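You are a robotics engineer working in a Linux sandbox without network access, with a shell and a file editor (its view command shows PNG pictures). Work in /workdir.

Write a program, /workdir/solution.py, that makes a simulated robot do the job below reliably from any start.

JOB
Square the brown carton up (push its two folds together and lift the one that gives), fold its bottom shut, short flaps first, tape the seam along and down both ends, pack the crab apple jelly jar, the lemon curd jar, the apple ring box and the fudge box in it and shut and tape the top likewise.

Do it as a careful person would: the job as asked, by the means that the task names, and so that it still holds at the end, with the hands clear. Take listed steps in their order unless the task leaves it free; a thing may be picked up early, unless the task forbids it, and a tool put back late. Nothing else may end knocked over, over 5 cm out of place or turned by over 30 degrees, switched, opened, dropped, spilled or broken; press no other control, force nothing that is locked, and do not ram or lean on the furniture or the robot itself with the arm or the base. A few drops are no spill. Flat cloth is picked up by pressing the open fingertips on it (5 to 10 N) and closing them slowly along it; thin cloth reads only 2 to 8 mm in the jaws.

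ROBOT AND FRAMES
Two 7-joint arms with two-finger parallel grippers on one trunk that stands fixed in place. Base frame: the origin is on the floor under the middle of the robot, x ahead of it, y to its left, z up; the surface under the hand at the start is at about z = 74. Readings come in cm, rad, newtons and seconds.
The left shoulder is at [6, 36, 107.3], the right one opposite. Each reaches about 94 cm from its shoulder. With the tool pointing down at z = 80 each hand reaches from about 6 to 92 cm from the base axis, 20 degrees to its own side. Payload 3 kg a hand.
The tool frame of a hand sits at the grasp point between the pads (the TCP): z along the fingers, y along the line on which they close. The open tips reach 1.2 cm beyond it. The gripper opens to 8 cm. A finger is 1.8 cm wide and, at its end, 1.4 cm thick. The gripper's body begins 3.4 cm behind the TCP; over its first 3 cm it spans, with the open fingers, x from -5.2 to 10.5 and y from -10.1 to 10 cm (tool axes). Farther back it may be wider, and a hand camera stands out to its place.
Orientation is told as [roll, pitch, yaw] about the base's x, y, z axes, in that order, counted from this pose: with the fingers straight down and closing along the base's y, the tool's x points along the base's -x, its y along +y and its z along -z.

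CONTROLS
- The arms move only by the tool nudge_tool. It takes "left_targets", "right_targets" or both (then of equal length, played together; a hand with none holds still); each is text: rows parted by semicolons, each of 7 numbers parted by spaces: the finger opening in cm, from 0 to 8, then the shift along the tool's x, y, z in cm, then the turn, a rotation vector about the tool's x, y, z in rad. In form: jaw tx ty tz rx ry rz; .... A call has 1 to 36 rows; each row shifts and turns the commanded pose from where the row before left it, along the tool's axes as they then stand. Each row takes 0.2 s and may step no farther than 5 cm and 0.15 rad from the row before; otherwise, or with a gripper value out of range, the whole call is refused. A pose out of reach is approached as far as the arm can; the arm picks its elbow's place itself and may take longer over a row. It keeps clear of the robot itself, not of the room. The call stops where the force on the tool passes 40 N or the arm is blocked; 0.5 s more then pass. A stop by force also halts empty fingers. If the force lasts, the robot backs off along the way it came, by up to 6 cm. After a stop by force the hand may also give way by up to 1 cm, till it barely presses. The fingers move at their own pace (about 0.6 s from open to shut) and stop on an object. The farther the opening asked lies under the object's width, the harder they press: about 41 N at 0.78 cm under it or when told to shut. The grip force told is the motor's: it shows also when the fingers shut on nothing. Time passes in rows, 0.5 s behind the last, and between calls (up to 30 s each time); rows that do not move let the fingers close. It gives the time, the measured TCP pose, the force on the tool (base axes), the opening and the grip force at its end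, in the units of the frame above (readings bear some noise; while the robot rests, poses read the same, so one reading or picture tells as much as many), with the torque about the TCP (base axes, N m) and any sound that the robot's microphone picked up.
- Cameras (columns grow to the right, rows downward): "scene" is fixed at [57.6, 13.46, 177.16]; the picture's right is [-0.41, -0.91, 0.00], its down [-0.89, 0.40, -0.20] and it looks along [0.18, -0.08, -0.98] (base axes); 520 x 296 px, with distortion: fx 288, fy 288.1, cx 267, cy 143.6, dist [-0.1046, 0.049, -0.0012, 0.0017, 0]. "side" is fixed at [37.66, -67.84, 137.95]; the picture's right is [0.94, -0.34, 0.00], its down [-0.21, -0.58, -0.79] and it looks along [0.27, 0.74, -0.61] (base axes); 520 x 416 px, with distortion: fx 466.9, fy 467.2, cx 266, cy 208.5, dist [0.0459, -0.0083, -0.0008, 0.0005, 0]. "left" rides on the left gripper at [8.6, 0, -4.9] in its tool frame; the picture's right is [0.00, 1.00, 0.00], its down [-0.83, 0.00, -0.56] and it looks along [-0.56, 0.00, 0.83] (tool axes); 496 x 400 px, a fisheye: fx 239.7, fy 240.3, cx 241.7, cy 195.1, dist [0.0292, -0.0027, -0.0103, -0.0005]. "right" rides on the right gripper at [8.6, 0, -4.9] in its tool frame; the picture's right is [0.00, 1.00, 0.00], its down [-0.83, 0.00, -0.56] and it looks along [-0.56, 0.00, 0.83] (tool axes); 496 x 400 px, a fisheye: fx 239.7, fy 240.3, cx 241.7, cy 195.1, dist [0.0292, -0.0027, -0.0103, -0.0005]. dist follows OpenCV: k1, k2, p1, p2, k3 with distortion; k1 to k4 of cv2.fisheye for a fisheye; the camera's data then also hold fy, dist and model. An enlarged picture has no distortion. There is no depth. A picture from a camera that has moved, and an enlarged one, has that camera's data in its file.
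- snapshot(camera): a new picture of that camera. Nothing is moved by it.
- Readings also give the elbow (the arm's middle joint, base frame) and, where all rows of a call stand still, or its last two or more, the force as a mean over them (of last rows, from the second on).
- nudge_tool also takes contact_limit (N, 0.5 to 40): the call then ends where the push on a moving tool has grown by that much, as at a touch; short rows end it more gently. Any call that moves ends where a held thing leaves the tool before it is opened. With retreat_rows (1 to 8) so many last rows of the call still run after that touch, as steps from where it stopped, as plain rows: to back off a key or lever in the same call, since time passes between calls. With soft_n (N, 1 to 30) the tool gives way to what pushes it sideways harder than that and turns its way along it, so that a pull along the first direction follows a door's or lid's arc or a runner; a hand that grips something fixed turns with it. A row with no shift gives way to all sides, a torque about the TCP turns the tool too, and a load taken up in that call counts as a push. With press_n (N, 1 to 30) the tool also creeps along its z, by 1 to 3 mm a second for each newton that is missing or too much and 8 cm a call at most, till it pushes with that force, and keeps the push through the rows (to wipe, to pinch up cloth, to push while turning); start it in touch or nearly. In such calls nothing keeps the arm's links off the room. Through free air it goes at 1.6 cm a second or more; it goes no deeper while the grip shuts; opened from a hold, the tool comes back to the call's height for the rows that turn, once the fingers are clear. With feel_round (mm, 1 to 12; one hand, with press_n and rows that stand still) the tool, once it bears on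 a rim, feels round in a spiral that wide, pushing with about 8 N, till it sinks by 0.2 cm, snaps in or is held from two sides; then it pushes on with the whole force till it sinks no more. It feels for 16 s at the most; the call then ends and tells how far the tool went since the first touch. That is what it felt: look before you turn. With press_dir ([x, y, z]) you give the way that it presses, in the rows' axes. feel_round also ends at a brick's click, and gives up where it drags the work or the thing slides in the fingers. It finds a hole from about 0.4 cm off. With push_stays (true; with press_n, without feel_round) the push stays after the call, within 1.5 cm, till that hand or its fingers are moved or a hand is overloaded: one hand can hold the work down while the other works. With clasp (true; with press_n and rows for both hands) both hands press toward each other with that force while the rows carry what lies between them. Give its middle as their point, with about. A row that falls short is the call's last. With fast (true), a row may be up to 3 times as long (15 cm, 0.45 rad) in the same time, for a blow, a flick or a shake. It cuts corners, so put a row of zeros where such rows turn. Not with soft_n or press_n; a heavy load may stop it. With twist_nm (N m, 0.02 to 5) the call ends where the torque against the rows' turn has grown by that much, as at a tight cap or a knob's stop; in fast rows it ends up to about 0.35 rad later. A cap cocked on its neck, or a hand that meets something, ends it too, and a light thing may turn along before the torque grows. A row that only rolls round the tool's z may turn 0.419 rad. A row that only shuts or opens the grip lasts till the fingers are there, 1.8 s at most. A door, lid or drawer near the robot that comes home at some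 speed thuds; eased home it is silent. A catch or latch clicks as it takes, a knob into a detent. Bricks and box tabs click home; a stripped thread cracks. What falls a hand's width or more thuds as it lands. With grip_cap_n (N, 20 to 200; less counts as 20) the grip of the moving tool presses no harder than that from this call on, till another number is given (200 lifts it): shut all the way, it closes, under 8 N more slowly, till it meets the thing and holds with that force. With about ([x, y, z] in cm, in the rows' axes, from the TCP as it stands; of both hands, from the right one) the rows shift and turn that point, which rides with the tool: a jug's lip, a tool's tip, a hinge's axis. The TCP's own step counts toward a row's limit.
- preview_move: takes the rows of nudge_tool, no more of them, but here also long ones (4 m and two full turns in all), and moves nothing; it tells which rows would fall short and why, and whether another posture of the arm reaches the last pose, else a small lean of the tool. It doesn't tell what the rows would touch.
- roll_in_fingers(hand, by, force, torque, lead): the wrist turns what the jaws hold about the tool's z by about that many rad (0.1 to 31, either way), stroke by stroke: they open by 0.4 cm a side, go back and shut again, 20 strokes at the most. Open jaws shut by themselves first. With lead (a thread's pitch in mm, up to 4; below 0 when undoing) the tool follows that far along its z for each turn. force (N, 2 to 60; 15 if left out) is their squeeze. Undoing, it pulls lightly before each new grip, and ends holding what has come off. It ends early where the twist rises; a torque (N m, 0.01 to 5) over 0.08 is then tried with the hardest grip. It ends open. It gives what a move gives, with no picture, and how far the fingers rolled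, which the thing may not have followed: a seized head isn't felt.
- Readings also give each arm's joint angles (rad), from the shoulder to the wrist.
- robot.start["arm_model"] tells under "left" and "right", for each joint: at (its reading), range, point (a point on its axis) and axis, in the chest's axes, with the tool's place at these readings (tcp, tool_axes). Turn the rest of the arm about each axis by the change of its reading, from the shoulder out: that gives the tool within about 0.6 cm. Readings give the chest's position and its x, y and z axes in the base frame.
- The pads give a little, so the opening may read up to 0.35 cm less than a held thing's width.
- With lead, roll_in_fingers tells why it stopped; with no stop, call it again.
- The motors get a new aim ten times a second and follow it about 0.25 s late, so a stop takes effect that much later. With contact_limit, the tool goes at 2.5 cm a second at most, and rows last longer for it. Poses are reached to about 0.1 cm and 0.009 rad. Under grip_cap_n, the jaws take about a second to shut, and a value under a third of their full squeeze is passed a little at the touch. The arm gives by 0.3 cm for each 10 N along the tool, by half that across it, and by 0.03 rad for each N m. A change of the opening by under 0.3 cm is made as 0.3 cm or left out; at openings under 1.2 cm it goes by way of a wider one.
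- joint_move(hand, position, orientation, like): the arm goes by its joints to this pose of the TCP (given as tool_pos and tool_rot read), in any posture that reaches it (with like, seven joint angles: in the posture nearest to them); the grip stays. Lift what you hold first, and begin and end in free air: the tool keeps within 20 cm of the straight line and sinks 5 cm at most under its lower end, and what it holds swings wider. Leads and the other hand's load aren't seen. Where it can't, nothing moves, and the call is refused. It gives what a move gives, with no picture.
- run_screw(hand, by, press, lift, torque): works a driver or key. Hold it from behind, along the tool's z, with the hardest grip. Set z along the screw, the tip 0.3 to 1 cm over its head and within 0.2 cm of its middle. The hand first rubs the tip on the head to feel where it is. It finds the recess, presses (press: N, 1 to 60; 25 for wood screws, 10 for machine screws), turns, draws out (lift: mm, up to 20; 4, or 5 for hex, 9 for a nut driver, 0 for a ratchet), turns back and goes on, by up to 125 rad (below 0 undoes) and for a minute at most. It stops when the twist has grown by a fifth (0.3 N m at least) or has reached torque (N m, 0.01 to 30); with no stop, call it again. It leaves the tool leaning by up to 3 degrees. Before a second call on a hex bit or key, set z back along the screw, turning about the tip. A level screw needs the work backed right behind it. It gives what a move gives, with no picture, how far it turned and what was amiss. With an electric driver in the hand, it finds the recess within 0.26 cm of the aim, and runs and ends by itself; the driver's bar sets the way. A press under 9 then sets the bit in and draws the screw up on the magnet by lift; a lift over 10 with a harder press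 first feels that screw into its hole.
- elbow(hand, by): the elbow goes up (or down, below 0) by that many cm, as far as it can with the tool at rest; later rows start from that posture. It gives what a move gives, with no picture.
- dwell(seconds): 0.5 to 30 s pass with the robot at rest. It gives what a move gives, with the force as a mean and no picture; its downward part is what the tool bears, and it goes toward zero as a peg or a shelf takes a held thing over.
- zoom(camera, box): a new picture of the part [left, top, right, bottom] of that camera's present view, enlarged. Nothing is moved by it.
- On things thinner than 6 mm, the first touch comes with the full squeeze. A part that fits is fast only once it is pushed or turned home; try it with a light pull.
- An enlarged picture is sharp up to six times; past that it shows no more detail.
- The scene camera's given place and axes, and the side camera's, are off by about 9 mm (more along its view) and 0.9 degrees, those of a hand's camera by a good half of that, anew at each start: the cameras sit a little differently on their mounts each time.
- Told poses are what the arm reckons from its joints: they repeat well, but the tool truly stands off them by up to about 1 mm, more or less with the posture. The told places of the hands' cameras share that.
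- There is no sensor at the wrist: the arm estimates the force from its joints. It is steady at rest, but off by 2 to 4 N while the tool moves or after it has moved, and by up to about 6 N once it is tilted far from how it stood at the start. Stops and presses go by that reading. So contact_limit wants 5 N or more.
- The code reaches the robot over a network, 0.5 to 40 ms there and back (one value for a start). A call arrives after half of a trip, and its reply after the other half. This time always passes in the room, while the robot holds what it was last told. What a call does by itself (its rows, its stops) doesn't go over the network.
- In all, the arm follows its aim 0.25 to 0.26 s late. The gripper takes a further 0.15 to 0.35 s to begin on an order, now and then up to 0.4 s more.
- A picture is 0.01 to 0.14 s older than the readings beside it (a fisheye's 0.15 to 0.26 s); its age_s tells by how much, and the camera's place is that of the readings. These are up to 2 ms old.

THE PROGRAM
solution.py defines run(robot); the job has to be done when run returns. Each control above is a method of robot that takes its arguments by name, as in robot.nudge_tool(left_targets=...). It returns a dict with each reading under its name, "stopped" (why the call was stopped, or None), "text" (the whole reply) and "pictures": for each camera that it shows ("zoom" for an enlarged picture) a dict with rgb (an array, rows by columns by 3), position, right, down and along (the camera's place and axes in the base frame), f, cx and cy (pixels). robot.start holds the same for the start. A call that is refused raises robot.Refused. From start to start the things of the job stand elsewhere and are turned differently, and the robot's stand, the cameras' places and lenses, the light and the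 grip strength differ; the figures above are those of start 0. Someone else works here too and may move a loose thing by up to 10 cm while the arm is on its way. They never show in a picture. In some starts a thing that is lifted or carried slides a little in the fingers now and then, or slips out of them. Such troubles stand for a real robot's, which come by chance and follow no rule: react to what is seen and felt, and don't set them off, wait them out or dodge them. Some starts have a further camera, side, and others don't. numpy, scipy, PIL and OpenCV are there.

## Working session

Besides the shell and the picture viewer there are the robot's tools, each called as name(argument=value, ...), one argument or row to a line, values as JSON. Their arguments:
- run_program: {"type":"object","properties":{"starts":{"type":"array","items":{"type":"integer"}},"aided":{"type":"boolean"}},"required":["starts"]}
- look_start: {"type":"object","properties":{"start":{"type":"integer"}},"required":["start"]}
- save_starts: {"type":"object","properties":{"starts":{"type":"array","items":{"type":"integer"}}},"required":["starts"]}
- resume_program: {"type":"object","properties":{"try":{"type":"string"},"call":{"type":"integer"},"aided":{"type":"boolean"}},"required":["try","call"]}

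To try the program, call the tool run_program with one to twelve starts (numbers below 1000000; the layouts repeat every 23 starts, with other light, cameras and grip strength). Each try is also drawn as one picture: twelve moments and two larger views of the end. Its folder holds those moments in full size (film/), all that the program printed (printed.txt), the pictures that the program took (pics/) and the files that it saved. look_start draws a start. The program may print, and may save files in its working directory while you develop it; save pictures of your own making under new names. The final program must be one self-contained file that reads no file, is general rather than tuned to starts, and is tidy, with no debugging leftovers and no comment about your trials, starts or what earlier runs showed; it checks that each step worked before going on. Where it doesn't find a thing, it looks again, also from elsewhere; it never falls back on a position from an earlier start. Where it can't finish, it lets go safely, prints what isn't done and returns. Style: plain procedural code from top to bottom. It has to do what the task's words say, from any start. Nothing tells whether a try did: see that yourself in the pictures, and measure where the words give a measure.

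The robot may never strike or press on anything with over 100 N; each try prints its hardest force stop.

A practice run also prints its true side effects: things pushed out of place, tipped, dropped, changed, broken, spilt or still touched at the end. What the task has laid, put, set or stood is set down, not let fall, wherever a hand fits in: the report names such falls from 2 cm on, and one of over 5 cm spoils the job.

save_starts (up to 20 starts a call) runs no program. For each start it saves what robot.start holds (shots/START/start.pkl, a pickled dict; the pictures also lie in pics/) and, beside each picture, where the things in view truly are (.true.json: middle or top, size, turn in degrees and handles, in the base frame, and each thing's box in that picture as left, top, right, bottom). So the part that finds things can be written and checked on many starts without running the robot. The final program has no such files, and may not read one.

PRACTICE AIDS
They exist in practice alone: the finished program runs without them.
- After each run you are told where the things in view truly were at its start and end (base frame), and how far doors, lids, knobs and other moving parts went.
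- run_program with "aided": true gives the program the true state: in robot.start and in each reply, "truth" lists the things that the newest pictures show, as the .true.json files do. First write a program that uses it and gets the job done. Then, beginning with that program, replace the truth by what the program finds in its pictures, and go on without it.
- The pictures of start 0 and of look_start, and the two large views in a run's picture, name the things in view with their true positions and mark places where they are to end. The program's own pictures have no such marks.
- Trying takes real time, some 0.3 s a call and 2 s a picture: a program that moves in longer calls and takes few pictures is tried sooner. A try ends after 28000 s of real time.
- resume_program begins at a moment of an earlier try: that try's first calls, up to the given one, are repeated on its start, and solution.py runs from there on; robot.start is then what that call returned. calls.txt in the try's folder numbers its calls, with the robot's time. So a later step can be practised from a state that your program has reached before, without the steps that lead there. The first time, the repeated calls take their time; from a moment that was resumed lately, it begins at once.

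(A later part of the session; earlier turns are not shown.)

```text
truly, at the start (base frame, cm): brown carton middle [71.0, 1.0, 74.2], turned -80.0 degrees; crab apple jelly jar middle [59.2, 18.8, 77.1], turned -79.0 degrees; brown carton inside top [66.9, 0.3, 81.8], turned -80.0 degrees; lemon curd jar middle [84.0, -28.2, 77.1], turned 51.0 degrees; apple ring box middle [69.8, 17.9, 77.0], turned 44.0 degrees; fudge box middle [71.9, -42.3, 76.0], turned 120.0 degrees; brown carton left bottom flap middle [62.4, 2.6, 74.8], turned to 0.0 degrees (shut 90.0, open 0.0); brown carton left wall middle [70.5, 4.0, 74.8], turned to 2.0 degrees (shut 90.0, open 0.0); brown carton back bottom flap middle [65.1, -15.2, 75.1], turned to 0.0 degrees (shut 90.0, open 0.0); red tape gun middle [77.1, 35.1, 76.9], turned -22.0 degrees; brown carton left top flap middle [78.6, 5.4, 74.8], turned to 0.0 degrees (shut 90.0, open 0.0); brown carton front bottom flap middle [62.5, -0.4, 74.2], turned to 0.0 degrees (shut 90.0, open 0.0); brown carton front top flap middle [79.5, 2.5, 74.2], turned to 0.0 degrees (shut 90.0, open 0.0); brown carton back wall middle [73.6, -13.7, 75.1], turned to 178.0 degrees (shut 90.0, open 0.0)
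truly, at the end (base frame, cm): brown carton middle [72.9, -6.4, 79.0], turned -140.0 degrees; crab apple jelly jar middle [66.7, -7.1, 77.8], turned -99.0 degrees; brown carton inside top [68.0, -0.6, 74.8], turned -140.0 degrees; lemon curd jar middle [68.9, 5.4, 77.8], turned 165.0 degrees; apple ring box middle [73.3, 0.0, 77.7], turned -50.0 degrees; fudge box middle [61.9, -1.9, 76.7], turned -50.0 degrees; brown carton right top flap middle [62.4, -5.1, 83.4], turned to 89.7 degrees (shut 90.0, open 0.0); brown carton right wall middle [59.6, -7.7, 79.0], turned to 87.6 degrees (shut 90.0, open 0.0); brown carton back top flap middle [65.0, 2.0, 83.8], turned to 90.0 degrees (shut 90.0, open 0.0); brown carton back wall middle [62.5, 4.9, 79.0], turned to 92.4 degrees (shut 90.0, open 0.0); brown carton front top flap middle [70.5, -3.5, 83.8], turned to 90.0 degrees (shut 90.0, open 0.0); red tape gun middle [77.3, 35.0, 76.9], turned -20.0 degrees; brown carton left top flap middle [73.1, 3.6, 83.4], turned to 89.7 degrees (shut 90.0, open 0.0); brown carton left wall middle [75.9, 6.2, 79.0], turned to 87.6 degrees (shut 90.0, open 0.0); brown carton back bottom flap middle [65.0, 2.0, 74.2], turned to 90.0 degrees (shut 90.0, open 0.0); brown carton front bottom flap middle [70.5, -3.5, 74.2], turned to 90.0 degrees (shut 90.0, open 0.0)
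truly, parts that move: brown carton left bottom flap turns from 90 (shut) to 0 (open) degrees: 0 at the start, 0 to 113.6 on the way, 89.7 at the end; brown carton left wall turns from 90 (shut) to 0 (open) degrees: 2 at the start, 2 to 135 on the way, 87.6 at the end; brown carton back bottom flap turns from 90 (shut) to 0 (open) degrees: 0 at the start, -1.5 to 90.3 on the way, 90 at the end; brown carton left top flap turns from 90 (shut) to 0 (open) degrees: 0 at the start, -123 to 101.2 on the way, 89.7 at the end; brown carton front bottom flap turns from 90 (shut) to 0 (open) degrees: 0 at the start, -1.8 to 90.3 on the way, 90 at the end; brown carton front top flap turns from 90 (shut) to 0 (open) degrees: 0 at the start, -126.2 to 90.2 on the way, 90 at the end; brown carton back wall turns from 90 (shut) to 0 (open) degrees: 178 at the start, 45 to 178 on the way, 92.4 at the end; brown carton back top flap turns from 90 (shut) to 0 (open) degrees: 0 at the start, -126 to 90.2 on the way, 90 at the end
Trouble: a hand met something on its way
Trouble: a move did not finish: stopped in row 10 (right hand): the held thing left the tool; the commanded pose is now the measured one
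The carton is packed and taped.

start 261: the program ran to its end; ended at 1046 s after 464 calls; force stops 0; side effects: none; picture: runs/103_start261/film.png
truly, at the start (base frame, cm): brown carton middle [72.4, 6.5, 74.2], turned -89.0 degrees; crab apple jelly jar middle [65.0, 28.1, 77.1], turned -50.0 degrees; brown carton inside top [68.2, 6.5, 81.8], turned -89.0 degrees; lemon curd jar middle [72.6, -29.3, 77.1], turned -41.0 degrees; apple ring box middle [90.3, 26.2, 77.0], turned 1.0 degrees; fudge box middle [89.9, -23.3, 76.0], turned 60.0 degrees; brown carton left bottom flap middle [64.1, 9.4, 74.8], turned to 0.0 degrees (shut 90.0, open 0.0); brown carton front bottom flap middle [63.8, 6.4, 74.2], turned to 0.0 degrees (shut 90.0, open 0.0); brown carton back bottom flap middle [64.0, -8.6, 75.1], turned to 0.0 degrees (shut 90.0, open 0.0); brown carton left wall middle [72.4, 9.6, 74.8], turned to 2.0 degrees (shut 90.0, open 0.0); brown carton back wall middle [72.6, -8.4, 75.1], turned to 178.0 degrees (shut 90.0, open 0.0)
truly, at the end (base frame, cm): brown carton middle [73.9, -6.3, 79.0], turned -140.0 degrees; crab apple jelly jar middle [67.6, -6.9, 77.8], turned -48.0 degrees; brown carton inside top [69.1, -0.4, 74.8], turned -140.0 degrees; lemon curd jar middle [69.7, 5.6, 77.8], turned 75.0 degrees; apple ring box middle [74.2, 0.3, 77.7], turned -50.0 degrees; fudge box middle [63.6, -1.6, 76.7], turned 129.0 degrees; brown carton right top flap middle [63.4, -4.9, 83.4], turned to 89.7 degrees (shut 90.0, open 0.0); brown carton right wall middle [60.6, -7.4, 79.0], turned to 87.5 degrees (shut 90.0, open 0.0); brown carton back top flap middle [66.1, 2.2, 83.8], turned to 90.0 degrees (shut 90.0, open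 0.0); brown carton back wall middle [63.7, 5.1, 79.0], turned to 92.5 degrees (shut 90.0, open 0.0); brown carton front top flap middle [71.5, -3.4, 83.8], turned to 90.0 degrees (shut 90.0, open 0.0); red tape gun middle [75.7, 41.3, 76.9], turned 0.0 degrees; brown carton left top flap middle [74.2, 3.7, 83.4], turned to 89.7 degrees (shut 90.0, open 0.0); brown carton left wall middle [77.0, 6.2, 79.0], turned to 87.5 degrees (shut 90.0, open 0.0); brown carton back bottom flap middle [66.1, 2.2, 74.2], turned to 90.0 degrees (shut 90.0, open 0.0); brown carton front bottom flap middle [71.5, -3.4, 74.2], turned to 90.0 degrees (shut 90.0, open 0.0)
truly, parts that move: brown carton left bottom flap turns from 90 (shut) to 0 (open) degrees: 0 at the start, 0 to 112.5 on the way, 89.7 at the end; brown carton front bottom flap turns from 90 (shut) to 0 (open) degrees: 0 at the start, -1 to 90.4 on the way, 90 at the end; brown carton back bottom flap turns from 90 (shut) to 0 (open) degrees: 0 at the start, -1.5 to 90.3 on the way, 90 at the end; brown carton left wall turns from 90 (shut) to 0 (open) degrees: 2 at the start, 2 to 135 on the way, 87.5 at the end; brown carton back wall turns from 90 (shut) to 0 (open) degrees: 178 at the start, 45 to 178 on the way, 92.5 at the end; brown carton left top flap turns from 90 (shut) to 0 (open) degrees: 0 at the start, -124.1 to 102.8 on the way, 89.7 at the end; brown carton back top flap turns from 90 (shut) to 0 (open) degrees: 0 at the start, -127.1 to 90.3 on the way, 90 at the end; brown carton front top flap turns from 90 (shut) to 0 (open) degrees: 0 at the start, -125.3 to 90.3 on the way, 90 at the end
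The carton is packed and taped.

start 262: the program ran to its end; ended at 1049 s after 467 calls; force stops 0; side effects: none; picture: runs/103_start262/film.png
truly, at the start (base frame, cm): brown carton middle [68.4, 6.2, 74.2], turned -87.0 degrees; crab apple jelly jar middle [72.7, 26.3, 77.1], turned 41.0 degrees; brown carton inside top [64.2, 5.9, 81.8], turned -87.0 degrees; lemon curd jar middle [61.5, -22.2, 77.1], turned 28.0 degrees; apple ring box middle [58.9, 24.0, 77.0], turned -86.0 degrees; fudge box middle [73.7, -23.5, 76.0], turned 1.0 degrees; brown carton back bottom flap middle [60.6, -9.3, 75.1], turned to 0.0 degrees (shut 90.0, open 0.0); brown carton right bottom flap middle [61.1, -12.2, 74.4], turned to -0.0 degrees (shut 90.0, open 0.0); brown carton back wall middle [69.2, -8.8, 75.1], turned to 178.0 degrees (shut 90.0, open 0.0); brown carton right wall middle [69.3, -11.8, 74.4], turned to 2.0 degrees (shut 90.0, open 0.0); brown carton left bottom flap middle [60.0, 8.7, 74.8], turned to 0.0 degrees (shut 90.0, open 0.0); red tape gun middle [75.6, 43.4, 76.9], turned 8.0 degrees; brown carton left wall middle [68.2, 9.2, 74.8], turned to 2.0 degrees (shut 90.0, open 0.0); brown carton front bottom flap middle [59.8, 5.7, 74.2], turned to 0.0 degrees (shut 90.0, open 0.0); brown carton back top flap middle [77.8, -8.3, 75.1], turned to 0.0 degrees (shut 90.0, open 0.0); brown carton left top flap middle [76.5, 9.6, 74.8], turned to 0.0 degrees (shut 90.0, open 0.0)
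truly, at the end (base frame, cm): brown carton middle [73.9, -5.7, 79.0], turned -138.0 degrees; crab apple jelly jar middle [67.6, -6.8, 77.8], turned 24.0 degrees; brown carton inside top [68.8, 0.0, 74.8], turned -138.0 degrees; lemon curd jar middle [69.1, 5.9, 77.8], turned 141.0 degrees; apple ring box middle [74.1, 0.7, 77.7], turned -47.0 degrees; fudge box middle [62.7, -1.4, 76.7], turned 132.0 degrees; brown carton right top flap middle [63.3, -4.7, 83.4], turned to 89.7 degrees (shut 90.0, open 0.0); brown carton right wall middle [60.6, -7.4, 79.0], turned to 87.5 degrees (shut 90.0, open 0.0); brown carton back top flap middle [65.7, 2.4, 83.8], turned to 89.9 degrees (shut 90.0, open 0.0); brown carton back wall middle [63.1, 5.2, 79.0], turned to 92.5 degrees (shut 90.0, open 0.0); brown carton front top flap middle [71.4, -2.9, 83.8], turned to 89.9 degrees (shut 90.0, open 0.0); brown carton left top flap middle [73.7, 4.3, 83.4], turned to 89.7 degrees (shut 90.0, open 0.0); red tape gun middle [75.9, 43.5, 76.9], turned 11.0 degrees; brown carton left wall middle [76.4, 7.0, 79.0], turned to 87.5 degrees (shut 90.0, open 0.0); brown carton right bottom flap middle [63.3, -4.7, 74.5], turned to 89.7 degrees (shut 90.0, open 0.0); brown carton back bottom flap middle [65.7, 2.4, 74.2], turned to 90.0 degrees (shut 90.0, open 0.0)
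truly, parts that move: brown carton back bottom flap turns from 90 (shut) to 0 (open) degrees: 0 at the start, -1.5 to 90.3 on the way, 90 at the end; brown carton right bottom flap turns from 90 (shut) to 0 (open) degrees: -0 at the start, -0 to 117.5 on the way, 89.7 at the end; brown carton back wall turns from 90 (shut) to 0 (open) degrees: 178 at the start, 45 to 178 on the way, 92.5 at the end; brown carton right wall turns from 90 (shut) to 0 (open) degrees: 2 at the start, 2 to 135 on the way, 87.5 at the end; brown carton left bottom flap turns from 90 (shut) to 0 (open) degrees: 0 at the start, 0 to 113.9 on the way, 89.7 at the end; brown carton left wall turns from 90 (shut) to 0 (open) degrees: 2 at the start, 2 to 135 on the way, 87.5 at the end; brown carton front bottom flap turns from 90 (shut) to 0 (open) degrees: 0 at the start, -1.7 to 90.3 on the way, 90 at the end; brown carton back top flap turns from 90 (shut) to 0 (open) degrees: 0 at the start, -126 to 90.2 on the way, 89.9 at the end
The carton is packed and taped.

start 263: the program ran to its end; ended at 1168 s after 526 calls; force stops 0; side effects: none; picture: runs/103_start263/film.png
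truly, at the start (base frame, cm): brown carton middle [67.3, 1.0, 74.2], turned -77.0 degrees; crab apple jelly jar middle [64.2, 31.7, 77.1], turned 142.0 degrees; brown carton inside top [63.2, 0.0, 81.8], turned -77.0 degrees; lemon curd jar middle [60.4, -32.0, 77.1], turned 33.0 degrees; apple ring box middle [91.9, 22.9, 77.0], turned 94.0 degrees; fudge box middle [79.2, -31.5, 76.0], turned -68.0 degrees; brown carton back bottom flap middle [62.3, -15.6, 75.1], turned to 0.0 degrees (shut 90.0, open 0.0); brown carton right bottom flap middle [63.4, -18.4, 74.4], turned to -0.0 degrees (shut 90.0, open 0.0); brown carton back wall middle [70.7, -13.6, 75.1], turned to 178.0 degrees (shut 90.0, open 0.0); brown carton right wall middle [71.4, -16.6, 74.4], turned to 2.0 degrees (shut 90.0, open 0.0); brown carton left bottom flap middle [58.6, 2.1, 74.8], turned to 0.0 degrees (shut 90.0, open 0.0); brown carton left wall middle [66.6, 3.9, 74.8], turned to 2.0 degrees (shut 90.0, open 0.0); brown carton right top flap middle [79.4, -14.7, 74.4], turned to -0.0 degrees (shut 90.0, open 0.0); brown carton back top flap middle [79.1, -11.7, 75.1], turned to 0.0 degrees (shut 90.0, open 0.0); brown carton front bottom flap middle [58.9, -1.0, 74.2], turned to 0.0 degrees (shut 90.0, open 0.0); brown carton left top flap middle [74.7, 5.8, 74.8], turned to 0.0 degrees (shut 90.0, open 0.0)
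truly, at the end (base frame, cm): brown carton middle [73.8, -5.6, 79.0], turned -138.0 degrees; crab apple jelly jar middle [67.6, -6.6, 77.8], turned 119.0 degrees; brown carton inside top [68.7, 0.0, 74.8], turned -138.0 degrees; lemon curd jar middle [68.9, 6.1, 77.8], turned 155.0 degrees; fudge box middle [62.8, -1.5, 76.7], turned 132.0 degrees; brown carton right top flap middle [63.2, -4.7, 83.4], turned to 89.8 degrees (shut 90.0, open 0.0); brown carton right wall middle [60.5, -7.4, 79.0], turned to 87.5 degrees (shut 90.0, open 0.0); brown carton back top flap middle [65.6, 2.5, 83.8], turned to 90.1 degrees (shut 90.0, open 0.0); brown carton back wall middle [63.0, 5.3, 79.0], turned to 92.5 degrees (shut 90.0, open 0.0); brown carton front top flap middle [71.3, -2.8, 83.8], turned to 90.1 degrees (shut 90.0, open 0.0); brown carton left top flap middle [73.6, 4.3, 83.4], turned to 89.8 degrees (shut 90.0, open 0.0); brown carton left wall middle [76.3, 7.0, 79.0], turned to 87.5 degrees (shut 90.0, open 0.0); brown carton right bottom flap middle [63.2, -4.7, 74.5], turned to 89.7 degrees (shut 90.0, open 0.0); brown carton back bottom flap middle [65.6, 2.5, 74.2], turned to 90.0 degrees (shut 90.0, open 0.0); brown carton left bottom flap middle [73.6, 4.3, 74.5], turned to 89.7 degrees (shut 90.0, open 0.0); brown carton front bottom flap middle [71.3, -2.8, 74.2], turned to 90.0 degrees (shut 90.0, open 0.0)
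truly, parts that move: brown carton back bottom flap turns from 90 (shut) to 0 (open) degrees: 0 at the start, -1.4 to 90.3 on the way, 90 at the end; brown carton right bottom flap turns from 90 (shut) to 0 (open) degrees: -0 at the start, -0 to 117.1 on the way, 89.7 at the end; brown carton back wall turns from 90 (shut) to 0 (open) degrees: 178 at the start, 45 to 178 on the way, 92.5 at the end; brown carton right wall turns from 90 (shut) to 0 (open) degrees: 2 at the start, 2 to 135 on the way, 87.5 at the end; brown carton left bottom flap turns from 90 (shut) to 0 (open) degrees: 0 at the start, 0 to 113.5 on the way, 89.7 at the end; brown carton left wall turns from 90 (shut) to 0 (open) degrees: 2 at the start, 2 to 135 on the way, 87.5 at the end; brown carton right top flap turns from 90 (shut) to 0 (open) degrees: -0 at the start, -125.9 to 105.7 on the way, 89.8 at the end; brown carton back top flap turns from 90 (shut) to 0 (open) degrees: 0 at the start, -126.1 to 90.3 on the way, 90.1 at the end
Trouble: a move did not finish: stopped in row 5 (left hand): the held thing left the tool; the commanded pose is now the measured one
The carton is packed and taped.

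start 264: the program ran to its end; ended at 15 s after 11 calls; force stops 0; side effects: none; picture: runs/103_start264/film.png
truly, at the start (base frame, cm): brown carton middle [72.7, -8.7, 74.2], turned -88.0 degrees; crab apple jelly jar middle [60.7, 6.5, 77.1], turned 118.0 degrees; brown carton inside top [68.5, -8.8, 81.8], turned -88.0 degrees; lemon curd jar middle [63.8, -41.0, 77.1], turned -127.0 degrees; apple ring box middle [85.8, 15.0, 77.0], turned 17.0 degrees; fudge box middle [83.4, -40.4, 76.0], turned -101.0 degrees; brown carton back bottom flap middle [64.6, -24.0, 75.1], turned to 0.0 degrees (shut 90.0, open 0.0); brown carton left bottom flap middle [64.4, -6.0, 74.8], turned to 0.0 degrees (shut 90.0, open 0.0); brown carton front bottom flap middle [64.1, -9.0, 74.2], turned to 0.0 degrees (shut 90.0, open 0.0); brown carton left wall middle [72.6, -5.7, 74.8], turned to 2.0 degrees (shut 90.0, open 0.0); brown carton back wall middle [73.3, -23.6, 75.1], turned to 178.0 degrees (shut 90.0, open 0.0); red tape gun middle [77.9, 28.8, 76.9], turned 0.0 degrees
truly, at the end (base frame, cm): brown carton middle [72.7, -8.7, 74.2], turned -88.0 degrees; crab apple jelly jar middle [60.7, 6.5, 77.1], turned 118.0 degrees; brown carton inside top [68.5, -8.8, 81.8], turned -88.0 degrees; lemon curd jar middle [63.8, -41.0, 77.1], turned -127.0 degrees; apple ring box middle [85.8, 15.0, 77.0], turned 17.0 degrees; fudge box middle [83.4, -40.4, 76.0], turned -101.0 degrees; brown carton back bottom flap middle [64.6, -24.0, 75.1], turned to 0.0 degrees (shut 90.0, open 0.0); brown carton back wall middle [73.3, -23.6, 75.1], turned to 178.0 degrees (shut 90.0, open 0.0); red tape gun middle [77.9, 28.8, 76.9], turned 0.0 degrees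; brown carton front bottom flap middle [64.1, -9.0, 74.2], turned to 0.0 degrees (shut 90.0, open 0.0); brown carton left bottom flap middle [64.4, -6.0, 74.8], turned to 0.0 degrees (shut 90.0, open 0.0); brown carton back top flap middle [81.9, -23.3, 75.1], turned to 0.0 degrees (shut 90.0, open 0.0); brown carton left wall middle [72.6, -5.7, 74.8], turned to 2.0 degrees (shut 90.0, open 0.0)
truly, parts that move: brown carton back bottom flap turns from 90 (shut) to 0 (open) degrees: 0 at the start, 0 to 0 on the way, 0 at the end; brown carton left bottom flap turns from 90 (shut) to 0 (open) degrees: 0 at the start, 0 to 0 on the way, 0 at the end; brown carton front bottom flap turns from 90 (shut) to 0 (open) degrees: 0 at the start, 0 to 0 on the way, 0 at the end; brown carton left wall turns from 90 (shut) to 0 (open) degrees: 2 at the start, 2 to 2 on the way, 2 at the end; brown carton back wall turns from 90 (shut) to 0 (open) degrees: 178 at the start, 178 to 178 on the way, 178 at the end; brown carton back top flap turns from 90 (shut) to 0 (open) degrees: 0 at the start, 0 to 0 on the way, 0 at the end
Stopped: ('green', 'left').
Not done: square the carton up, fold its bottom shut, tape its bottom, pack the crab apple jelly jar, pack the lemon curd jar, pack the apple ring box, pack the fudge box, fold its top shut, tape its top.

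start 265: the program ran to its end; ended at 1104 s after 492 calls; force stops 0; side effects: none; picture: runs/103_start265/film.png
truly, at the start (base frame, cm): brown carton middle [67.4, 3.3, 74.2], turned -83.0 degrees; crab apple jelly jar middle [75.8, 23.5, 77.1], turned 23.0 degrees; brown carton inside top [63.2, 2.8, 81.8], turned -83.0 degrees; lemon curd jar middle [65.5, -27.2, 77.1], turned -123.0 degrees; apple ring box middle [87.3, 23.4, 77.0], turned -167.0 degrees; fudge box middle [75.0, -30.3, 76.0], turned -118.0 degrees; brown carton back bottom flap middle [60.7, -12.7, 75.1], turned to 0.0 degrees (shut 90.0, open 0.0); brown carton back wall middle [69.3, -11.6, 75.1], turned to 178.0 degrees (shut 90.0, open 0.0); brown carton left bottom flap middle [58.8, 5.2, 74.8], turned to 0.0 degrees (shut 90.0, open 0.0); brown carton left wall middle [67.0, 6.3, 74.8], turned to 2.0 degrees (shut 90.0, open 0.0); brown carton front bottom flap middle [58.8, 2.2, 74.2], turned to 0.0 degrees (shut 90.0, open 0.0); brown carton back top flap middle [77.9, -10.5, 75.1], turned to 0.0 degrees (shut 90.0, open 0.0); brown carton left top flap middle [75.2, 7.3, 74.8], turned to 0.0 degrees (shut 90.0, open 0.0); red tape gun middle [82.5, 38.7, 76.9], turned -4.0 degrees; brown carton front top flap middle [76.0, 4.4, 74.2], turned to 0.0 degrees (shut 90.0, open 0.0)
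truly, at the end (base frame, cm): brown carton middle [72.8, -6.5, 79.0], turned -140.0 degrees; crab apple jelly jar middle [66.6, -7.1, 77.8], turned 20.0 degrees; brown carton inside top [67.9, -0.6, 74.8], turned -140.0 degrees; lemon curd jar middle [68.7, 5.3, 77.8], turned -7.0 degrees; apple ring box middle [73.1, 0.1, 77.7], turned 130.0 degrees; fudge box middle [62.1, -1.9, 76.7], turned -50.0 degrees; brown carton right top flap middle [62.3, -5.1, 83.4], turned to 89.7 degrees (shut 90.0, open 0.0); brown carton right wall middle [59.5, -7.7, 79.0], turned to 87.5 degrees (shut 90.0, open 0.0); brown carton back top flap middle [64.9, 1.9, 83.8], turned to 90.0 degrees (shut 90.0, open 0.0); brown carton front top flap middle [70.4, -3.5, 83.8], turned to 90.0 degrees (shut 90.0, open 0.0); brown carton back wall middle [62.4, 4.9, 79.0], turned to 92.5 degrees (shut 90.0, open 0.0); brown carton left top flap middle [73.0, 3.5, 83.4], turned to 89.7 degrees (shut 90.0, open 0.0); brown carton left wall middle [75.8, 6.1, 79.0], turned to 87.5 degrees (shut 90.0, open 0.0); red tape gun middle [82.7, 38.8, 76.9], turned -2.0 degrees
truly, parts that move: brown carton back bottom flap turns from 90 (shut) to 0 (open) degrees: 0 at the start, -1.5 to 90.3 on the way, 90 at the end; brown carton back wall turns from 90 (shut) to 0 (open) degrees: 178 at the start, 45 to 178 on the way, 92.5 at the end; brown carton left bottom flap turns from 90 (shut) to 0 (open) degrees: 0 at the start, 0 to 114.1 on the way, 89.7 at the end; brown carton left wall turns from 90 (shut) to 0 (open) degrees: 2 at the start, 2 to 135 on the way, 87.5 at the end; brown carton front bottom flap turns from 90 (shut) to 0 (open) degrees: 0 at the start, -0.4 to 90.3 on the way,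 90 at the end; brown carton back top flap turns from 90 (shut) to 0 (open) degrees: 0 at the start, -127.4 to 90.3 on the way, 90 at the end; brown carton left top flap turns from 90 (shut) to 0 (open) degrees: 0 at the start, -124.9 to 104.3 on the way, 89.7 at the end; brown carton front top flap turns from 90 (shut) to 0 (open) degrees: 0 at the start, -124.1 to 90.3 on the way, 90 at the end
The carton is packed and taped.
```

```bash
cd /workdir; cat runs/103_start264/printed.txt; cut -c1-200 runs/103_start264/calls.txt; ls runs/103_start264/pics; sed -n 1,330p src/b2_find.py
```

```text
Stopped: ('green', 'left').
Not done: square the carton up, fold its bottom shut, tape its bottom, pack the crab apple jelly jar, pack the lemon curd jar, pack the apple ring box, pack the fudge box, fold its top shut, tape its top.
1 1.1 s dwell
2 3.1 s nudge_tool
3 4.1 s dwell
4 4.1 s snapshot
5 4.9 s nudge_tool
6 6.2 s nudge_tool
7 6.9 s nudge_tool
8 8.2 s nudge_tool
9 9.9 s nudge_tool
10 12.7 s joint_move
11 15.2 s joint_move
000_left.json
000_left.png
000_right.json
000_right.png
000_scene.json
000_scene.png
000_side.json
000_side.png
004_left.json
004_left.png
# ---------------------------------------------------------------- finding things

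GRID = np.dstack([*np.mgrid[40:101, -80:81], np.full((61, 161), TABLE)])      # the table's plane, cm by cm


def view_pose(eye, target):
    sight = np.asarray(target, float) - eye
    r = frame(sight, np.cross(UP, sight)) @ rot([0, 1, 0], CAMERA_TILT - SIGHT)
    return eye - r @ CAMERA_AT, r


def look(*hands):
    wait(0.5)
    for hand in HANDS:
        if np.linalg.norm(pose(hand)[0] - S['cmd'][hand][0]) > 0.15 and S['jaw'][hand] > 0:
            S['cmd'][hand] = pose(hand)
    return [make_view(h, S['robot'].snapshot(camera=h)['pictures'][h]) for h in hands or HANDS]


def look_round(higher):
    """Views of the whole table, from three places for each hand."""
    views = []
    for eye, target in (((52, 32, 40), (72, 30, 0)), ((66, 28, 32), (71, -2, 0)), ((82, 27, 30), (69, 0, 0))):
        eye, target = np.add(eye, [-higher, higher / 2, TABLE + higher]), np.add(target, [0, higher, TABLE])
        travel({h: within_reach(h, *view_pose(eye * [1, SIDE[h], 1], target * [1, SIDE[h], 1])) for h in HANDS}, 28, jaw=8)
        views += look()
    return views


def look_at(hand, place, height):
    """Views of a place on the table from three sides."""
    views, target = [], at(place, 0, 0, 0)
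    for turn in (-55, 0, 55):
        eye = target + height * (UP - 0.55 * heading(bearing(target - shoulder(hand)) + turn))
        travel({hand: within_reach(hand, *view_pose(eye, target))}, height, jaw=8)
        views += look(hand)
    return views


def coloured(view, colour):
    red, blue = view['red'], view['blue']
    return (view['light'] > 14) & {
        'table': lambda: (red > -0.12) & (red < 0.07 + 0.3 * blue) & (abs(blue) < 0.24),
        'brown': lambda: (red > 0.2) & (red < 0.7) & (blue < -0.02) & (red > 0.15 - 0.3 * blue),
        'orange': lambda: (red > 0.55) & (red < 1.05) & (blue < -0.6) & (red > 0.3 - 0.25 * blue),
        'red': lambda: (red > 0.33) & (red * view['light'] > 32) & (blue > 0.37 - 0.62 * red) & (blue < 0.2 + 0.2 * red),
        'yellow': lambda: (red > 0.07) & (red < 0.17 - 0.25 * blue) & (blue < -0.3),
        'green': lambda: (red < -0.05) & (red < 0.03 + 0.3 * blue) & (blue < -0.13 - 0.5 * view['shade']),
        'purple': lambda: (red > 0.29) & (blue > 0.43) & (blue > 0.7 * red),
        'cream': lambda: ((red > 0.09 + 0.25 * blue) | (view['light'] > 230)) & (red < 0.3) & (blue > -0.05) & (view['shade'] < 0.1),
    }[colour]()


def over_table(view, height=0, margin=0):
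    x, y = on_plane(view, height)
    near, right, left = S['table']
    return (x > near - margin) & (x < near + 42 + margin) & (y > right - margin) & (y < left + margin)


def on_grid(views, masks, height):
    """For each point of the grid, the share of the views seeing it in which it lies in the mask. Near views count most."""
    hits, seen = 0, 0
    for view, mask in zip(views, masks):
        pixels, weight = project(view, GRID + height * UP), np.linalg.norm(GRID - view['eye'], axis=2) ** -3
        hits = hits + weight * sample(cv2.blur(np.float32(mask), (3, 3)), pixels)
        seen = seen + weight * sample(view['light'] > 3, pixels)
    return hits / np.maximum(seen, 1e-7)


def densest(views, masks, height, radius, count=1):
    """The spots on the table, at a height over it, round which the masks lie densest."""
    density = cv2.GaussianBlur(on_grid(views, masks, height), (0, 0), radius / 2)
    peaks = (density == cv2.dilate(density, np.ones((7, 7)))) & (density >= 0.3 * density.max())
    return GRID[peaks][np.argsort(-density[peaks])[:count], :2]


def find_table(views):
    """The table's near edge and its ends, and how far each point of the grid is from anything but bare table."""
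    bare = np.uint8(on_grid(views, [coloured(v, 'table') for v in views], 0) > 0.45)
    _, labels, stats, _ = cv2.connectedComponentsWithStats(cv2.morphologyEx(bare, cv2.MORPH_OPEN, np.ones((3, 3))))
    top = np.isin(labels, [k for k, area in enumerate(stats[:, 4]) if k and area > 400])
    if not top.any():
        raise Failed('the table is not to be seen')
    x, y = np.where(top, GRID[..., 0], 999), np.where(top, GRID[..., 1], np.nan)[22:45]
    S['table'] = (np.percentile(x.min(axis=0)[top.any(axis=0)], 35),
                  np.nanpercentile(np.nanmin(y, axis=1), 20), np.nanpercentile(np.nanmax(y, axis=1), 80))
    S['room'] = cv2.distanceTransform(np.pad(np.uint8(top), 1), cv2.DIST_L2, 5)[1:-1, 1:-1]


def best_cover(views, scores, model, starts, steps):
    return max((cover(views, scores, model, q, steps) for q in starts), key=lambda result: result[1])[0]


def grown(mask, pixels):
    return cv2.dilate(np.uint8(mask), np.ones((2 * pixels + 1,) * 2)) > 0


def share(masks, areas):
    return sum((mask & area).sum() for mask, area in zip(masks, areas)) / max(sum(area.sum() for area in areas), 400)


def share_of(views, masks, solids):
    return share(masks, [silhouette(view, solids) for view in views])


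def find_gun(views):
    """The gun is known by its red parts: the handle and the hub of the roll."""
    def red_parts(q):
        return lying_gun([*(q[:2] - (rot(UP, q[2]) @ ROLL_AT)[:2]), q[2]])[:2]

    red = [coloured(v, 'red') & over_table(v, 4) for v in views]
    starts = [[*hub, yaw] for hub in densest(views, red, 5, 6, 3) for yaw in range(-80, 81, 20)]
    place = best_cover(views, [np.where(mask, 1.0, -0.5) for mask in red], red_parts, starts, [1, 1, 5])
    place[:2] -= (rot(UP, place[2]) @ ROLL_AT)[:2]
    place, _ = fit_edges(views, lying_gun, place, [0.5, 0.5, 2])
    return place if min(share_of(views, red, [part]) for part in lying_gun(place)[:2]) > 0.45 else None


def find_fallen_gun(views):
    """Search among all places and attitudes for the red handle with the roll at its end, then for the side on which the gun lies."""
    def worth(many):
        origins, axes = gun_frame(many)
        return sum(sample(image, project(view, origins[:, None] + points @ axes)).mean(axis=1)
                   for points, images in ((handle, reds), (roll, scores)) for view, image in zip(views, images))

    handle = np.array([[x, y, z] for x in (-5.5, -2, 1.5, 5) for y, z in ((0.6, 1), (-0.6, -1))])
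    roll = np.array([ROLL_AT + 4.7 * heading(angle) + z * UP for angle in range(0, 360, 90) for z in (-2, 2)])
    red = [coloured(v, 'red') for v in views]
    reds = [cv2.GaussianBlur(np.float32(mask), (0, 0), 2) for mask in red]
    scores = [np.where(mask | coloured(v, 'orange'), 1.0, -1.0 * coloured(v, 'table')) for v, mask in zip(views, red)]
    heights, steps, chance = np.arange(2, 26, 1.5), np.array([1, 1, 5, 1, 5, 15]), np.random.default_rng(0)
    redness = np.array([on_grid(views, red, height) for height in heights])
    level, *cell = np.unravel_index(chance.choice(np.argsort(-redness, axis=None)[:600], 30000), redness.shape)
    many = chance.uniform([0, 0, -180, 0, -25, 0], [0, 0, 180, 0, 60, 360], (30000, 6))
    many[:, :2], many[:, 3] = GRID[tuple(cell)][:, :2], heights[level]
    for spread in (1.2, 0.8, 0.6, 0.4, 0.3, 0.2, 0):
        many = many[np.argsort(-worth(many))[:200]].repeat(30, axis=0) + chance.normal(0, spread * steps, (6000, 6))
    fits = []
    for side in (0, 90, 180, 270):
        q, covered = cover(views, scores, fallen_gun, [*many[0, :5], side], [*steps[:5], 0])
        q, found = fit_edges(views, fallen_gun, q, [0.5, 0.5, 2.5, 0.5, 2.5, 4])
        found -= share_of(views, [score < 0 for score in scores], fallen_gun(q))
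        print('   side', np.round(q, 1).tolist(), round(found, 2), round(share_of(views, red, fallen_gun(q)[:1]), 2), covered)  # DEV
        if found > 0.32 and share_of(views, red, fallen_gun(q)[:1]) > 0.45:
            fits.append((found * covered, q))
    return max(fits, key=lambda fit: fit[0])[1] if fits else None


def own_colour(name, view):
    """Where a view shows a good's colour, with its lettering and pattern filled in."""
    return binary_fill_holes(cv2.morphologyEx(np.uint8(coloured(view, GOODS[name]['colour'])), cv2.MORPH_CLOSE, np.ones((5, 5))))


def sizes(name):
    """A good's length, width and height as it stands; one that may have fallen can lie on any of its sides."""
    length, width, height = size = GOODS[name]['size']
    if name not in S['fallen']:
        return [S['size'][name]]
    return {size, (max(length, height), min(length, height), width), (max(width, height), min(width, height), length)}


def find_good(name, views):
    """A good is a patch of its colour and shape that ends at its outline."""
    def model(q):
        return good_model(q, size)

    own, gun_parts = [own_colour(name, v) for v in views], []
    if GOODS[name]['colour'] == 'red':
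        gun = find_gun(views)
        gun_parts = lying_gun(S['at'][GUN] if gun is None else gun)[:2]
    clear = [~grown(silhouette(v, gun_parts), 4) for v in views]
    telling = [mask & area for mask, area in zip(own, clear)]
    label = [coloured(v, 'cream') & (name in S['fallen']) for v in views]
    bare = [(coloured(v, 'table') | ~grown(~coloured(v, 'brown'), 3)) & ~mask & ~pale for v, mask, pale in zip(views, own, label)]
    scores = [np.select(kinds, [1.0, 0.8, -1.0], 0.1) for kinds in zip(telling, label, bare)]
    masks = [mask & over_table(v, 3, 3) for v, mask in zip(views, telling)]
    middles = [(middle, lift) for lift in ((0, 1, 5) if name in S['fallen'] else (0,))
               for middle in densest(views, masks, lift + S['size'][name][2] * 0.6, 4, 2 if lift else 4)]
    found, best = None, 0
    for (middle, lift), size in itertools.product(middles, sizes(name)):
        turn, roll = 0 if size[0] == size[1] else 12, 0 if size[1] == size[2] else 12
        count = 6 if lift else 3
        starts = [[*middle, yaw, lift, 0, 0][:count] for yaw in range(0, 180, 45 if turn else 180)]
        place = best_cover(views, scores, model, starts, [1, 1, turn, 1, roll, 12][:count])
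        place, edges = fit_edges(views, model, place, [0.3, 0.3, 4, 0.3, roll / 3 + 0.01, 4][:count], sigmas=(3, 2, 2, 1.4))
        inside = [silhouette(v, model(place)) & area for v, area in zip(views, clear)]
        around = [silhouette(v, good_model(place, np.add(size, [5, 5, 1]))) & ~grown(area, 2) for v, area in zip(views, inside)]
        worth = sum(score[area].sum() for score, area in zip(scores, inside)) * (1 + edges) * (0.93 if lift else 1)
        S.setdefault('shares', []).append(np.round([*place[:2], share(telling, inside), share(bare, inside), share(telling, around), worth, edges, *size], 2).tolist())  # DEV
        if worth > best and share(telling, inside) > 0.22 + share(telling, around) and share(bare, inside) < 0.18:
            found, best, S['size'][name] = place, worth, size
    return found


def locate(name, views):
    """Find the gun or a good in the views, or else by looking round the table."""
    for higher in tries('the %s is not to be found' % name, 4):
        if higher:
            views = look_round(3 * higher)
        if higher > 1 and name in S['at']:
            S['fallen'].add(name)
        place = find_good(name, views) if name != GUN else find_fallen_gun(views) if name in S['fallen'] else find_gun(views)
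        if place is not None:
            S['at'][name] = place
            return place


def is_packed(name, views, q):
    length, width, height = S['size'][name]
    inside = block(*footing(q), (-LONG / 2, LONG / 2), (-SHORT / 2, SHORT / 2), (height, height + 0.5))
    print('packed', name, share_of(views, [own_colour(name, v) for v in views], [inside]) * LONG * SHORT / length / width)  # DEV
    return share_of(views, [own_colour(name, v) for v in views], [inside]) * LONG * SHORT > 0.22 * length * width


def carton_scores(views):
    scores = []
    for view in views:
        card = coloured(view, 'brown') | coloured(view, 'orange')
        scores.append(np.where(card, over_table(view), np.where(coloured(view, 'table'), -1.0, -0.3)))
    return scores


def calibrate(views):
    """Find the flat carton and, from how it looks from all sides, how each camera sits on its hand."""
    def model(q):
        return lying_carton([*q[:3], FLAT])

    def mount(view, q):
        return q[3:9] if view['hand'] == 'left' else q[9:]

    middle = densest(views, [coloured(v, 'brown') & over_table(v) for v in views], 1, 16)[0]
    place = best_cover(views, carton_scores(views), model, [[*middle, yaw] for yaw in (60, 90, 120)], [2, 2, 6])
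    q, found = fit_edges(views, model, [*place, *np.zeros(12)], [1, 1, 2] + [0.4] * 12,
                         (7, 6, 5, 4, 3, 3, 2, 2, 1.4, 1.4, 1, 1), mount)
    MOUNT.update(left=q[3:9], right=q[9:])
    return np.array([*q[:3], FLAT]), found + agreement(views, model(q)) - 1


def flap_angle(views, scores, q, hinge, k):
    """Try one flap at all angles and give that at which its rim lies on edges and its face on card."""
    angles = np.arange(-96, 91, 3)
    others = [solid for n, solid in enumerate(upright_carton(q, hinge)) if n != 3 * k + 1]
    flaps = np.array([upright_carton([*q[:4 + k], angle, *q[5 + k:]], hinge)[3 * k + 1] for angle in angles])
    root, tip = (flaps[:, :, :2] + flaps[:, :, :1:-1]).transpose(1, 2, 0, 3) / 2
    way = np.linspace(0.15, 0.9, 10)[:, None, None]
    rim, ahead = (np.concatenate([a + (b - a) * t for a, b in ((root[0], tip[0]), (root[1], tip[1]), tip)]).reshape(-1, 3)
                  for t in (way, way + 0.01))
    worth = np.zeros(len(angles))
    for view, score in zip(views, scores):
        pixels = project(view, rim)
        sure = edge_offsets(view, pixels, square_to(project(view, ahead) - pixels), 1.6)[1]
        worth += (visible(view, rim, others) * (sure - 0.4)).reshape(-1, len(angles)).sum(axis=0)
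        left = np.where(silhouette(view, others, 2), 0, score[::2, ::2])
        worth += [left[silhouette(view, [flap], 2)].sum() / 100 for flap in flaps]
    return angles[(worth - 2.0 * (abs(angles - q[4 + k]) > 12)).argmax()]


def agreement(views, solids):
    """How well a model of the carton fits: the share of it that shows card, less the card on the table that it leaves out."""
    inside = [silhouette(view, solids) for view in views]
    halo = [grown(area, 20) & ~area for area in inside]
    scores = carton_scores(views)
    wrong = sum((area & (score == -1)).sum() + (ring & (score == 1)).sum() for area, ring, score in zip(inside, halo, scores))
    return 1 - wrong / max(sum(area.sum() for area in inside), 1)


def find_carton(views, guess, hinge):
    """Fit the carton from a guess on. Gives its numbers and how well they fit."""
    def model(q):
        return upright_carton(q, hinge) if hinge else lying_carton(q)

    scores = carton_scores(views)
    steps, doubt = ([2, 2, 6, 0, 0, 0, 0, 0], [0.5, 0.5, 2, 2, 5, 5, 5, 5]) if hinge else ([2, 2, 6, 10], [0.5, 0.5, 2, 3])
    q = guess
    for _ in range(3):
        q, found = fit_edges(views, model, cover(views, scores, model, q, steps)[0], doubt)
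        scanned = q.copy()
        for k in (1, 3, 0, 2) if hinge else ():
            hidden = k in (0, 2) and min(scanned[[5, 7, 4 + k]]) > 75
            if not hidden:
                scanned[4 + k] = flap_angle(views, scores, scanned, hinge, k)
        if abs(scanned - q).max() < 8:
            break
        q = scanned
    return q, found + agreement(views, model(q)) - 1


def is_taped(views, q, hinge):
    """Whether, along the seam and down each end, both halves of the tape's track differ from the card beside it."""
    def contrast(view, a, z, run):
        points = np.array([[at(q, a, b + db, hinge + z) + d * run for db in (-0.3, 0, 0.3) for d in (-0.5, 0, 0.5)]
                           for b in (-1.1, -3.9, 1.1, 3.9)])
        level = np.log(sample(view['rgb'], project(view, points)).mean(axis=1) + 20)
        return np.linalg.norm(level[::2] - level[1::2], axis=1).min()

    seam = [max(contrast(view, a, CARD, heading(q[2])) for view in views) for a in range(-9, 10)]
    ends = [np.median([contrast(view, side * (LONG / 2 + CARD), -z, UP) for z in (2.0, 2.6, 3.2)])
            for side, view in zip((1, -1), views)]
    print('tape', np.round(min(seam), 2), np.round(ends, 2))  # DEV
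    return min(seam) > 0.2 and min(ends) > 0.09
```

```bash
cd /workdir && cat src/main.py; cat vis/rp.py
```

```text
# ---------------------------------------------------------------- the job

def run(robot):
    setup(robot)
    to_do = ['square the carton up', 'fold its bottom shut', 'tape its bottom', *('pack the ' + name for name in GOODS),
             'fold its top shut', 'tape its top']
    try:
        q = survey()
        clear_table(q)
        q = square_up(q)
        to_do.pop(0)
        q = shut(stand_up(q), ON_FLAPS)
        to_do.pop(0)
        q = seal(q, ON_FLAPS)
        to_do.pop(0)
        q = open_top(turn_over(q))
        for name in GOODS:
            q = pack(name, q)
            to_do.pop(0)
        q = shut(raise_top(q), ON_BASE)
        to_do.pop(0)
        seal(q, ON_BASE)
        to_do.pop(0)
    except Exception as trouble:
        print('Stopped: %s.' % trouble)
        back_off()
        for hand in HANDS:
            attempt(put_back, hand)
    attempt(rest)
    if 'gun home' in S:
        to_do.append('put the tape gun back')
    print('Not done: %s.' % ', '.join(to_do) if to_do else 'The carton is packed and taped.')
# replay helpers for runs of the clean build (only pics/)
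exec(open('/workdir/vis/v.py').read())
def pics(run):
    fs=sorted(glob.glob(f'/workdir/runs/{run}/pics/*.png'),key=lambda f:int(os.path.basename(f).split('_')[0]))
    return [(int(os.path.basename(f).split('_')[0]),os.path.basename(f)[:-4].split('_')[1],f) for f in fs if not os.path.basename(f).startswith('000')]
def view_of(e):
    p=json.load(open(e[2][:-4]+'.json')); p['rgb']=np.array(Image.open(e[2]).convert('RGB')); return make_view(e[1],p)
def begin(run):
    P=pics(run); S['at']={}; S['fallen']=set(); S['size']={n:g['size'] for n,g in GOODS.items()}
    for h in HANDS: MOUNT[h]=np.zeros(6)
    views=[view_of(e) for e in P[:6]]; find_table(views); flat,m=calibrate(views); find_table(views)
    for name in (GUN,*GOODS): S['at'][name]=find_gun(views) if name==GUN else find_good(name,views)
    return P
def pairs(P):
    return [(a,b) for a,b in zip(P,P[1:]) if a[1]=='left' and b[1]=='right' and b[0]==a[0]+1]
def after_tape(P):
    # pairs that follow two single left pictures far apart in calls
    return [(P[i],P[i+1]) for i in range(2,len(P)-1) if P[i][1]=='left' and P[i+1][1]=='right' and P[i+1][0]==P[i][0]+1 and P[i-1][1]=='left' and P[i-2][1]=='left' and P[i-1][0]-P[i-2][0]>20]
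```

```bash
cd /workdir && grep -n "green" solution.py; sed -n 1,110p src/b_vision.py; cat runs/103_start264/pics/004_left.json; ls runs/103_start264
```

```text
52:    'apple ring box': dict(size=(7.5, 4.0, 6.0), colour='green', hand='left', spot=(4.6, -2.8)),
339:    green = (x > 58) & (x < 90) & (abs(y) < 55) & (hue.max(axis=2) < -0.05)
340:    if green.sum() > 3000:
341:        S['green', hand] = np.median(hue[green], axis=0), np.median(rgb[green, 1])
342:    view['red'], view['blue'] = np.moveaxis(hue - S['green', hand][0], 2, 0)
344:    view['shade'] = np.clip(1 - view['light'] / S['green', hand][1], 0, 0.6)
607:        'green': lambda: (red < -0.05) & (red < 0.03 + 0.3 * blue) & (blue < -0.13 - 0.5 * view['shade']),
# ---------------------------------------------------------------- pictures

FOCAL, CENTRE, SIZE = 280.0, np.array([400.0, 190.0]), (800, 350)
SIGHT = 13.0                # a view is aimed so far above its camera's axis, which keeps the fingers out of it
CAMERA_AT, CAMERA_TILT = np.array([8.6, 0.0, -4.9]), 34.0
PIXELS = np.dstack([*((np.mgrid[:SIZE[1], :SIZE[0]][::-1] - CENTRE[:, None, None]) / FOCAL), np.ones(SIZE[::-1])])
RIM = 0.12                  # the card's edges show so much farther out than its folds
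MOUNT = {hand: np.zeros(6) for hand in HANDS}       # by how much each camera is off its told place and axes


def make_view(hand, picture):
    """A hand camera's picture without its distortion, with its hues measured against the table's."""
    tilt = rot([1, 0, 0], SIGHT)
    ray = PIXELS @ tilt.T
    spread = np.hypot(ray[..., 0], ray[..., 1]) + 1e-9
    angle = np.arctan2(spread, ray[..., 2])
    scale = angle * np.polyval([*picture['dist'][::-1], 1], angle ** 2) / spread
    rgb = cv2.remap(picture['rgb'].astype(np.float32), np.float32(ray[..., 0] * scale * picture['f'] + picture['cx']),
                    np.float32(ray[..., 1] * scale * picture['fy'] + picture['cy']), cv2.INTER_CUBIC)
    rgb = cv2.GaussianBlur(np.maximum(rgb, 0), (0, 0), 0.7)
    view = dict(hand=hand, rgb=rgb, eye=np.array(picture['position']),
                axes=tilt.T @ np.array([picture['right'], picture['down'], picture['along']]))
    level = np.log(cv2.GaussianBlur(rgb, (0, 0), 1.0) + 6)
    hue = level[..., [0, 2]] - level[..., [1]]
    x, y = on_plane(view, 0)
    green = (x > 58) & (x < 90) & (abs(y) < 55) & (hue.max(axis=2) < -0.05)
    if green.sum() > 3000:
        S['green', hand] = np.median(hue[green], axis=0), np.median(rgb[green, 1])
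    view['red'], view['blue'] = np.moveaxis(hue - S['green', hand][0], 2, 0)
    view['light'] = rgb.max(axis=2)
    view['shade'] = np.clip(1 - view['light'] / S['green', hand][1], 0, 0.6)
    return view


def camera(view, mount=None):
    mount = MOUNT[view['hand']] if mount is None else mount
    return view['eye'] + mount[:3] @ view['axes'], Rot.from_rotvec(np.radians(mount[3:])).as_matrix() @ view['axes']


def project(view, points, mount=None):
    eye, axes = camera(view, mount)
    seen = (points - eye) @ axes.T
    return seen[..., :2] / np.maximum(seen[..., 2:], 0.5) * FOCAL + CENTRE


def on_plane(view, height):
    """For each pixel, the x and y that it shows at a height over the table."""
    eye, axes = camera(view)
    ray = PIXELS @ axes
    return np.moveaxis(eye[:2] + ray[..., :2] * (TABLE + height - eye[2]) / np.minimum(ray[..., 2:], -1e-3), 2, 0)


def sample(image, pixels):
    pixels = np.float32(pixels)
    return cv2.remap(np.float32(image), pixels[..., 0], pixels[..., 1], cv2.INTER_LINEAR)


# ---------------------------------------------------------------- models: lists of prisms, each as its two end faces

def block(origin, axes, *spans):
    (x0, x1), (y0, y1), (z0, z1) = spans
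    return origin + np.array([[[x0, y0, z], [x1, y0, z], [x1, y1, z], [x0, y1, z]] for z in (z0, z1)]) @ np.array(axes)


def drum(origin, axes, centre, radius, span):
    ring = np.arange(0, 360, 18)
    return origin + np.array([np.column_stack([centre[0] + radius * cos(ring), centre[1] + radius * sin(ring), ring * 0 + z])
                              for z in span]) @ np.array(axes)


def footing(place):
    return at(place, 0, 0, 0), (heading(place[2]), heading(place[2] + 90), UP)


def carton_walls(origin, along, across, axis, flaps, under):
    """The walls round an axis, with the flaps at the axis' end and at its start folded in by their angles."""
    corners = [origin + a * LONG / 2 * along + b * SHORT / 2 * across for a, b in ((1, -1), (1, 1), (-1, 1), (-1, -1), (1, -1))]
    solids, thick = [], (-CARD / 2, CARD / 2)
    for k, angle in enumerate(flaps):
        run = unit(corners[k + 1] - corners[k])
        out = np.cross(run, axis)
        middle = (corners[k] + corners[k + 1] + CARD * out) / 2
        half, high = (LONG / 2 + RIM, WALL / 2) if k % 2 else (SHORT / 2 + RIM, WALL / 2 - STEP)
        solids.append(block(middle, (run, out, axis), (-half, half), thick, (-high, high)))
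        for end, fold in ((axis, angle), (-axis, under)):
            solids.append(block(middle + high * end, (run, out * cos(fold) + end * sin(fold), end * cos(fold) - out * sin(fold)),
                                (SLOT - half, half - SLOT), thick, (0, FLAP + 2 * RIM)))
    return solids


def lying_carton(q):
    """The carton on a long wall: the place of its middle and the angle by which it is opened."""
    along = heading(q[2])
    across = UP * sin(q[3]) - along * cos(q[3])
    return carton_walls(at(q, 0, 0, CARD + SHORT / 2 * sin(q[3])), along, across, np.cross(along, UP), [0] * 4, 0)


def upright_carton(q, hinge):
    """The carton on its open or its shut flaps: its place, its skew and the angles of its upper flaps."""
    origin = at(q, 0, 0, hinge + RIM - WALL / 2)
    return carton_walls(origin, heading(q[2]), heading(q[2] + 90 + q[3]), UP, q[4:], 0 if hinge == ON_FLAPS else 90)


def good_frame(q, height):
    """A good's middle and tilt. If it rests on something, its place goes on with its lift, roll and pitch."""
    lift, roll, pitch = [*q[3:], 0, 0, 0][:3]
    return at(q, 0, 0, height / 2 + lift), Rot.from_rotvec(roll * heading(q[2]) + pitch * heading(q[2] + 90), degrees=True).as_matrix()


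def good_model(q, size):
{"position": [52.08, 31.97, 113.98], "right": [0.1001, 0.995, -0.0001], "down": [0.7627, -0.0767, 0.6421], "along": [0.6388, -0.0644, -0.7667], "f": 239.7, "cx": 241.7, "cy": 195.1, "fy": 240.3, "dist": [0.0292, -0.0027, -0.0103, -0.0005], "model": "fisheye", "age_s": 0.242}calls.txt
film
film.png
pics
printed.txt
solution.py
```

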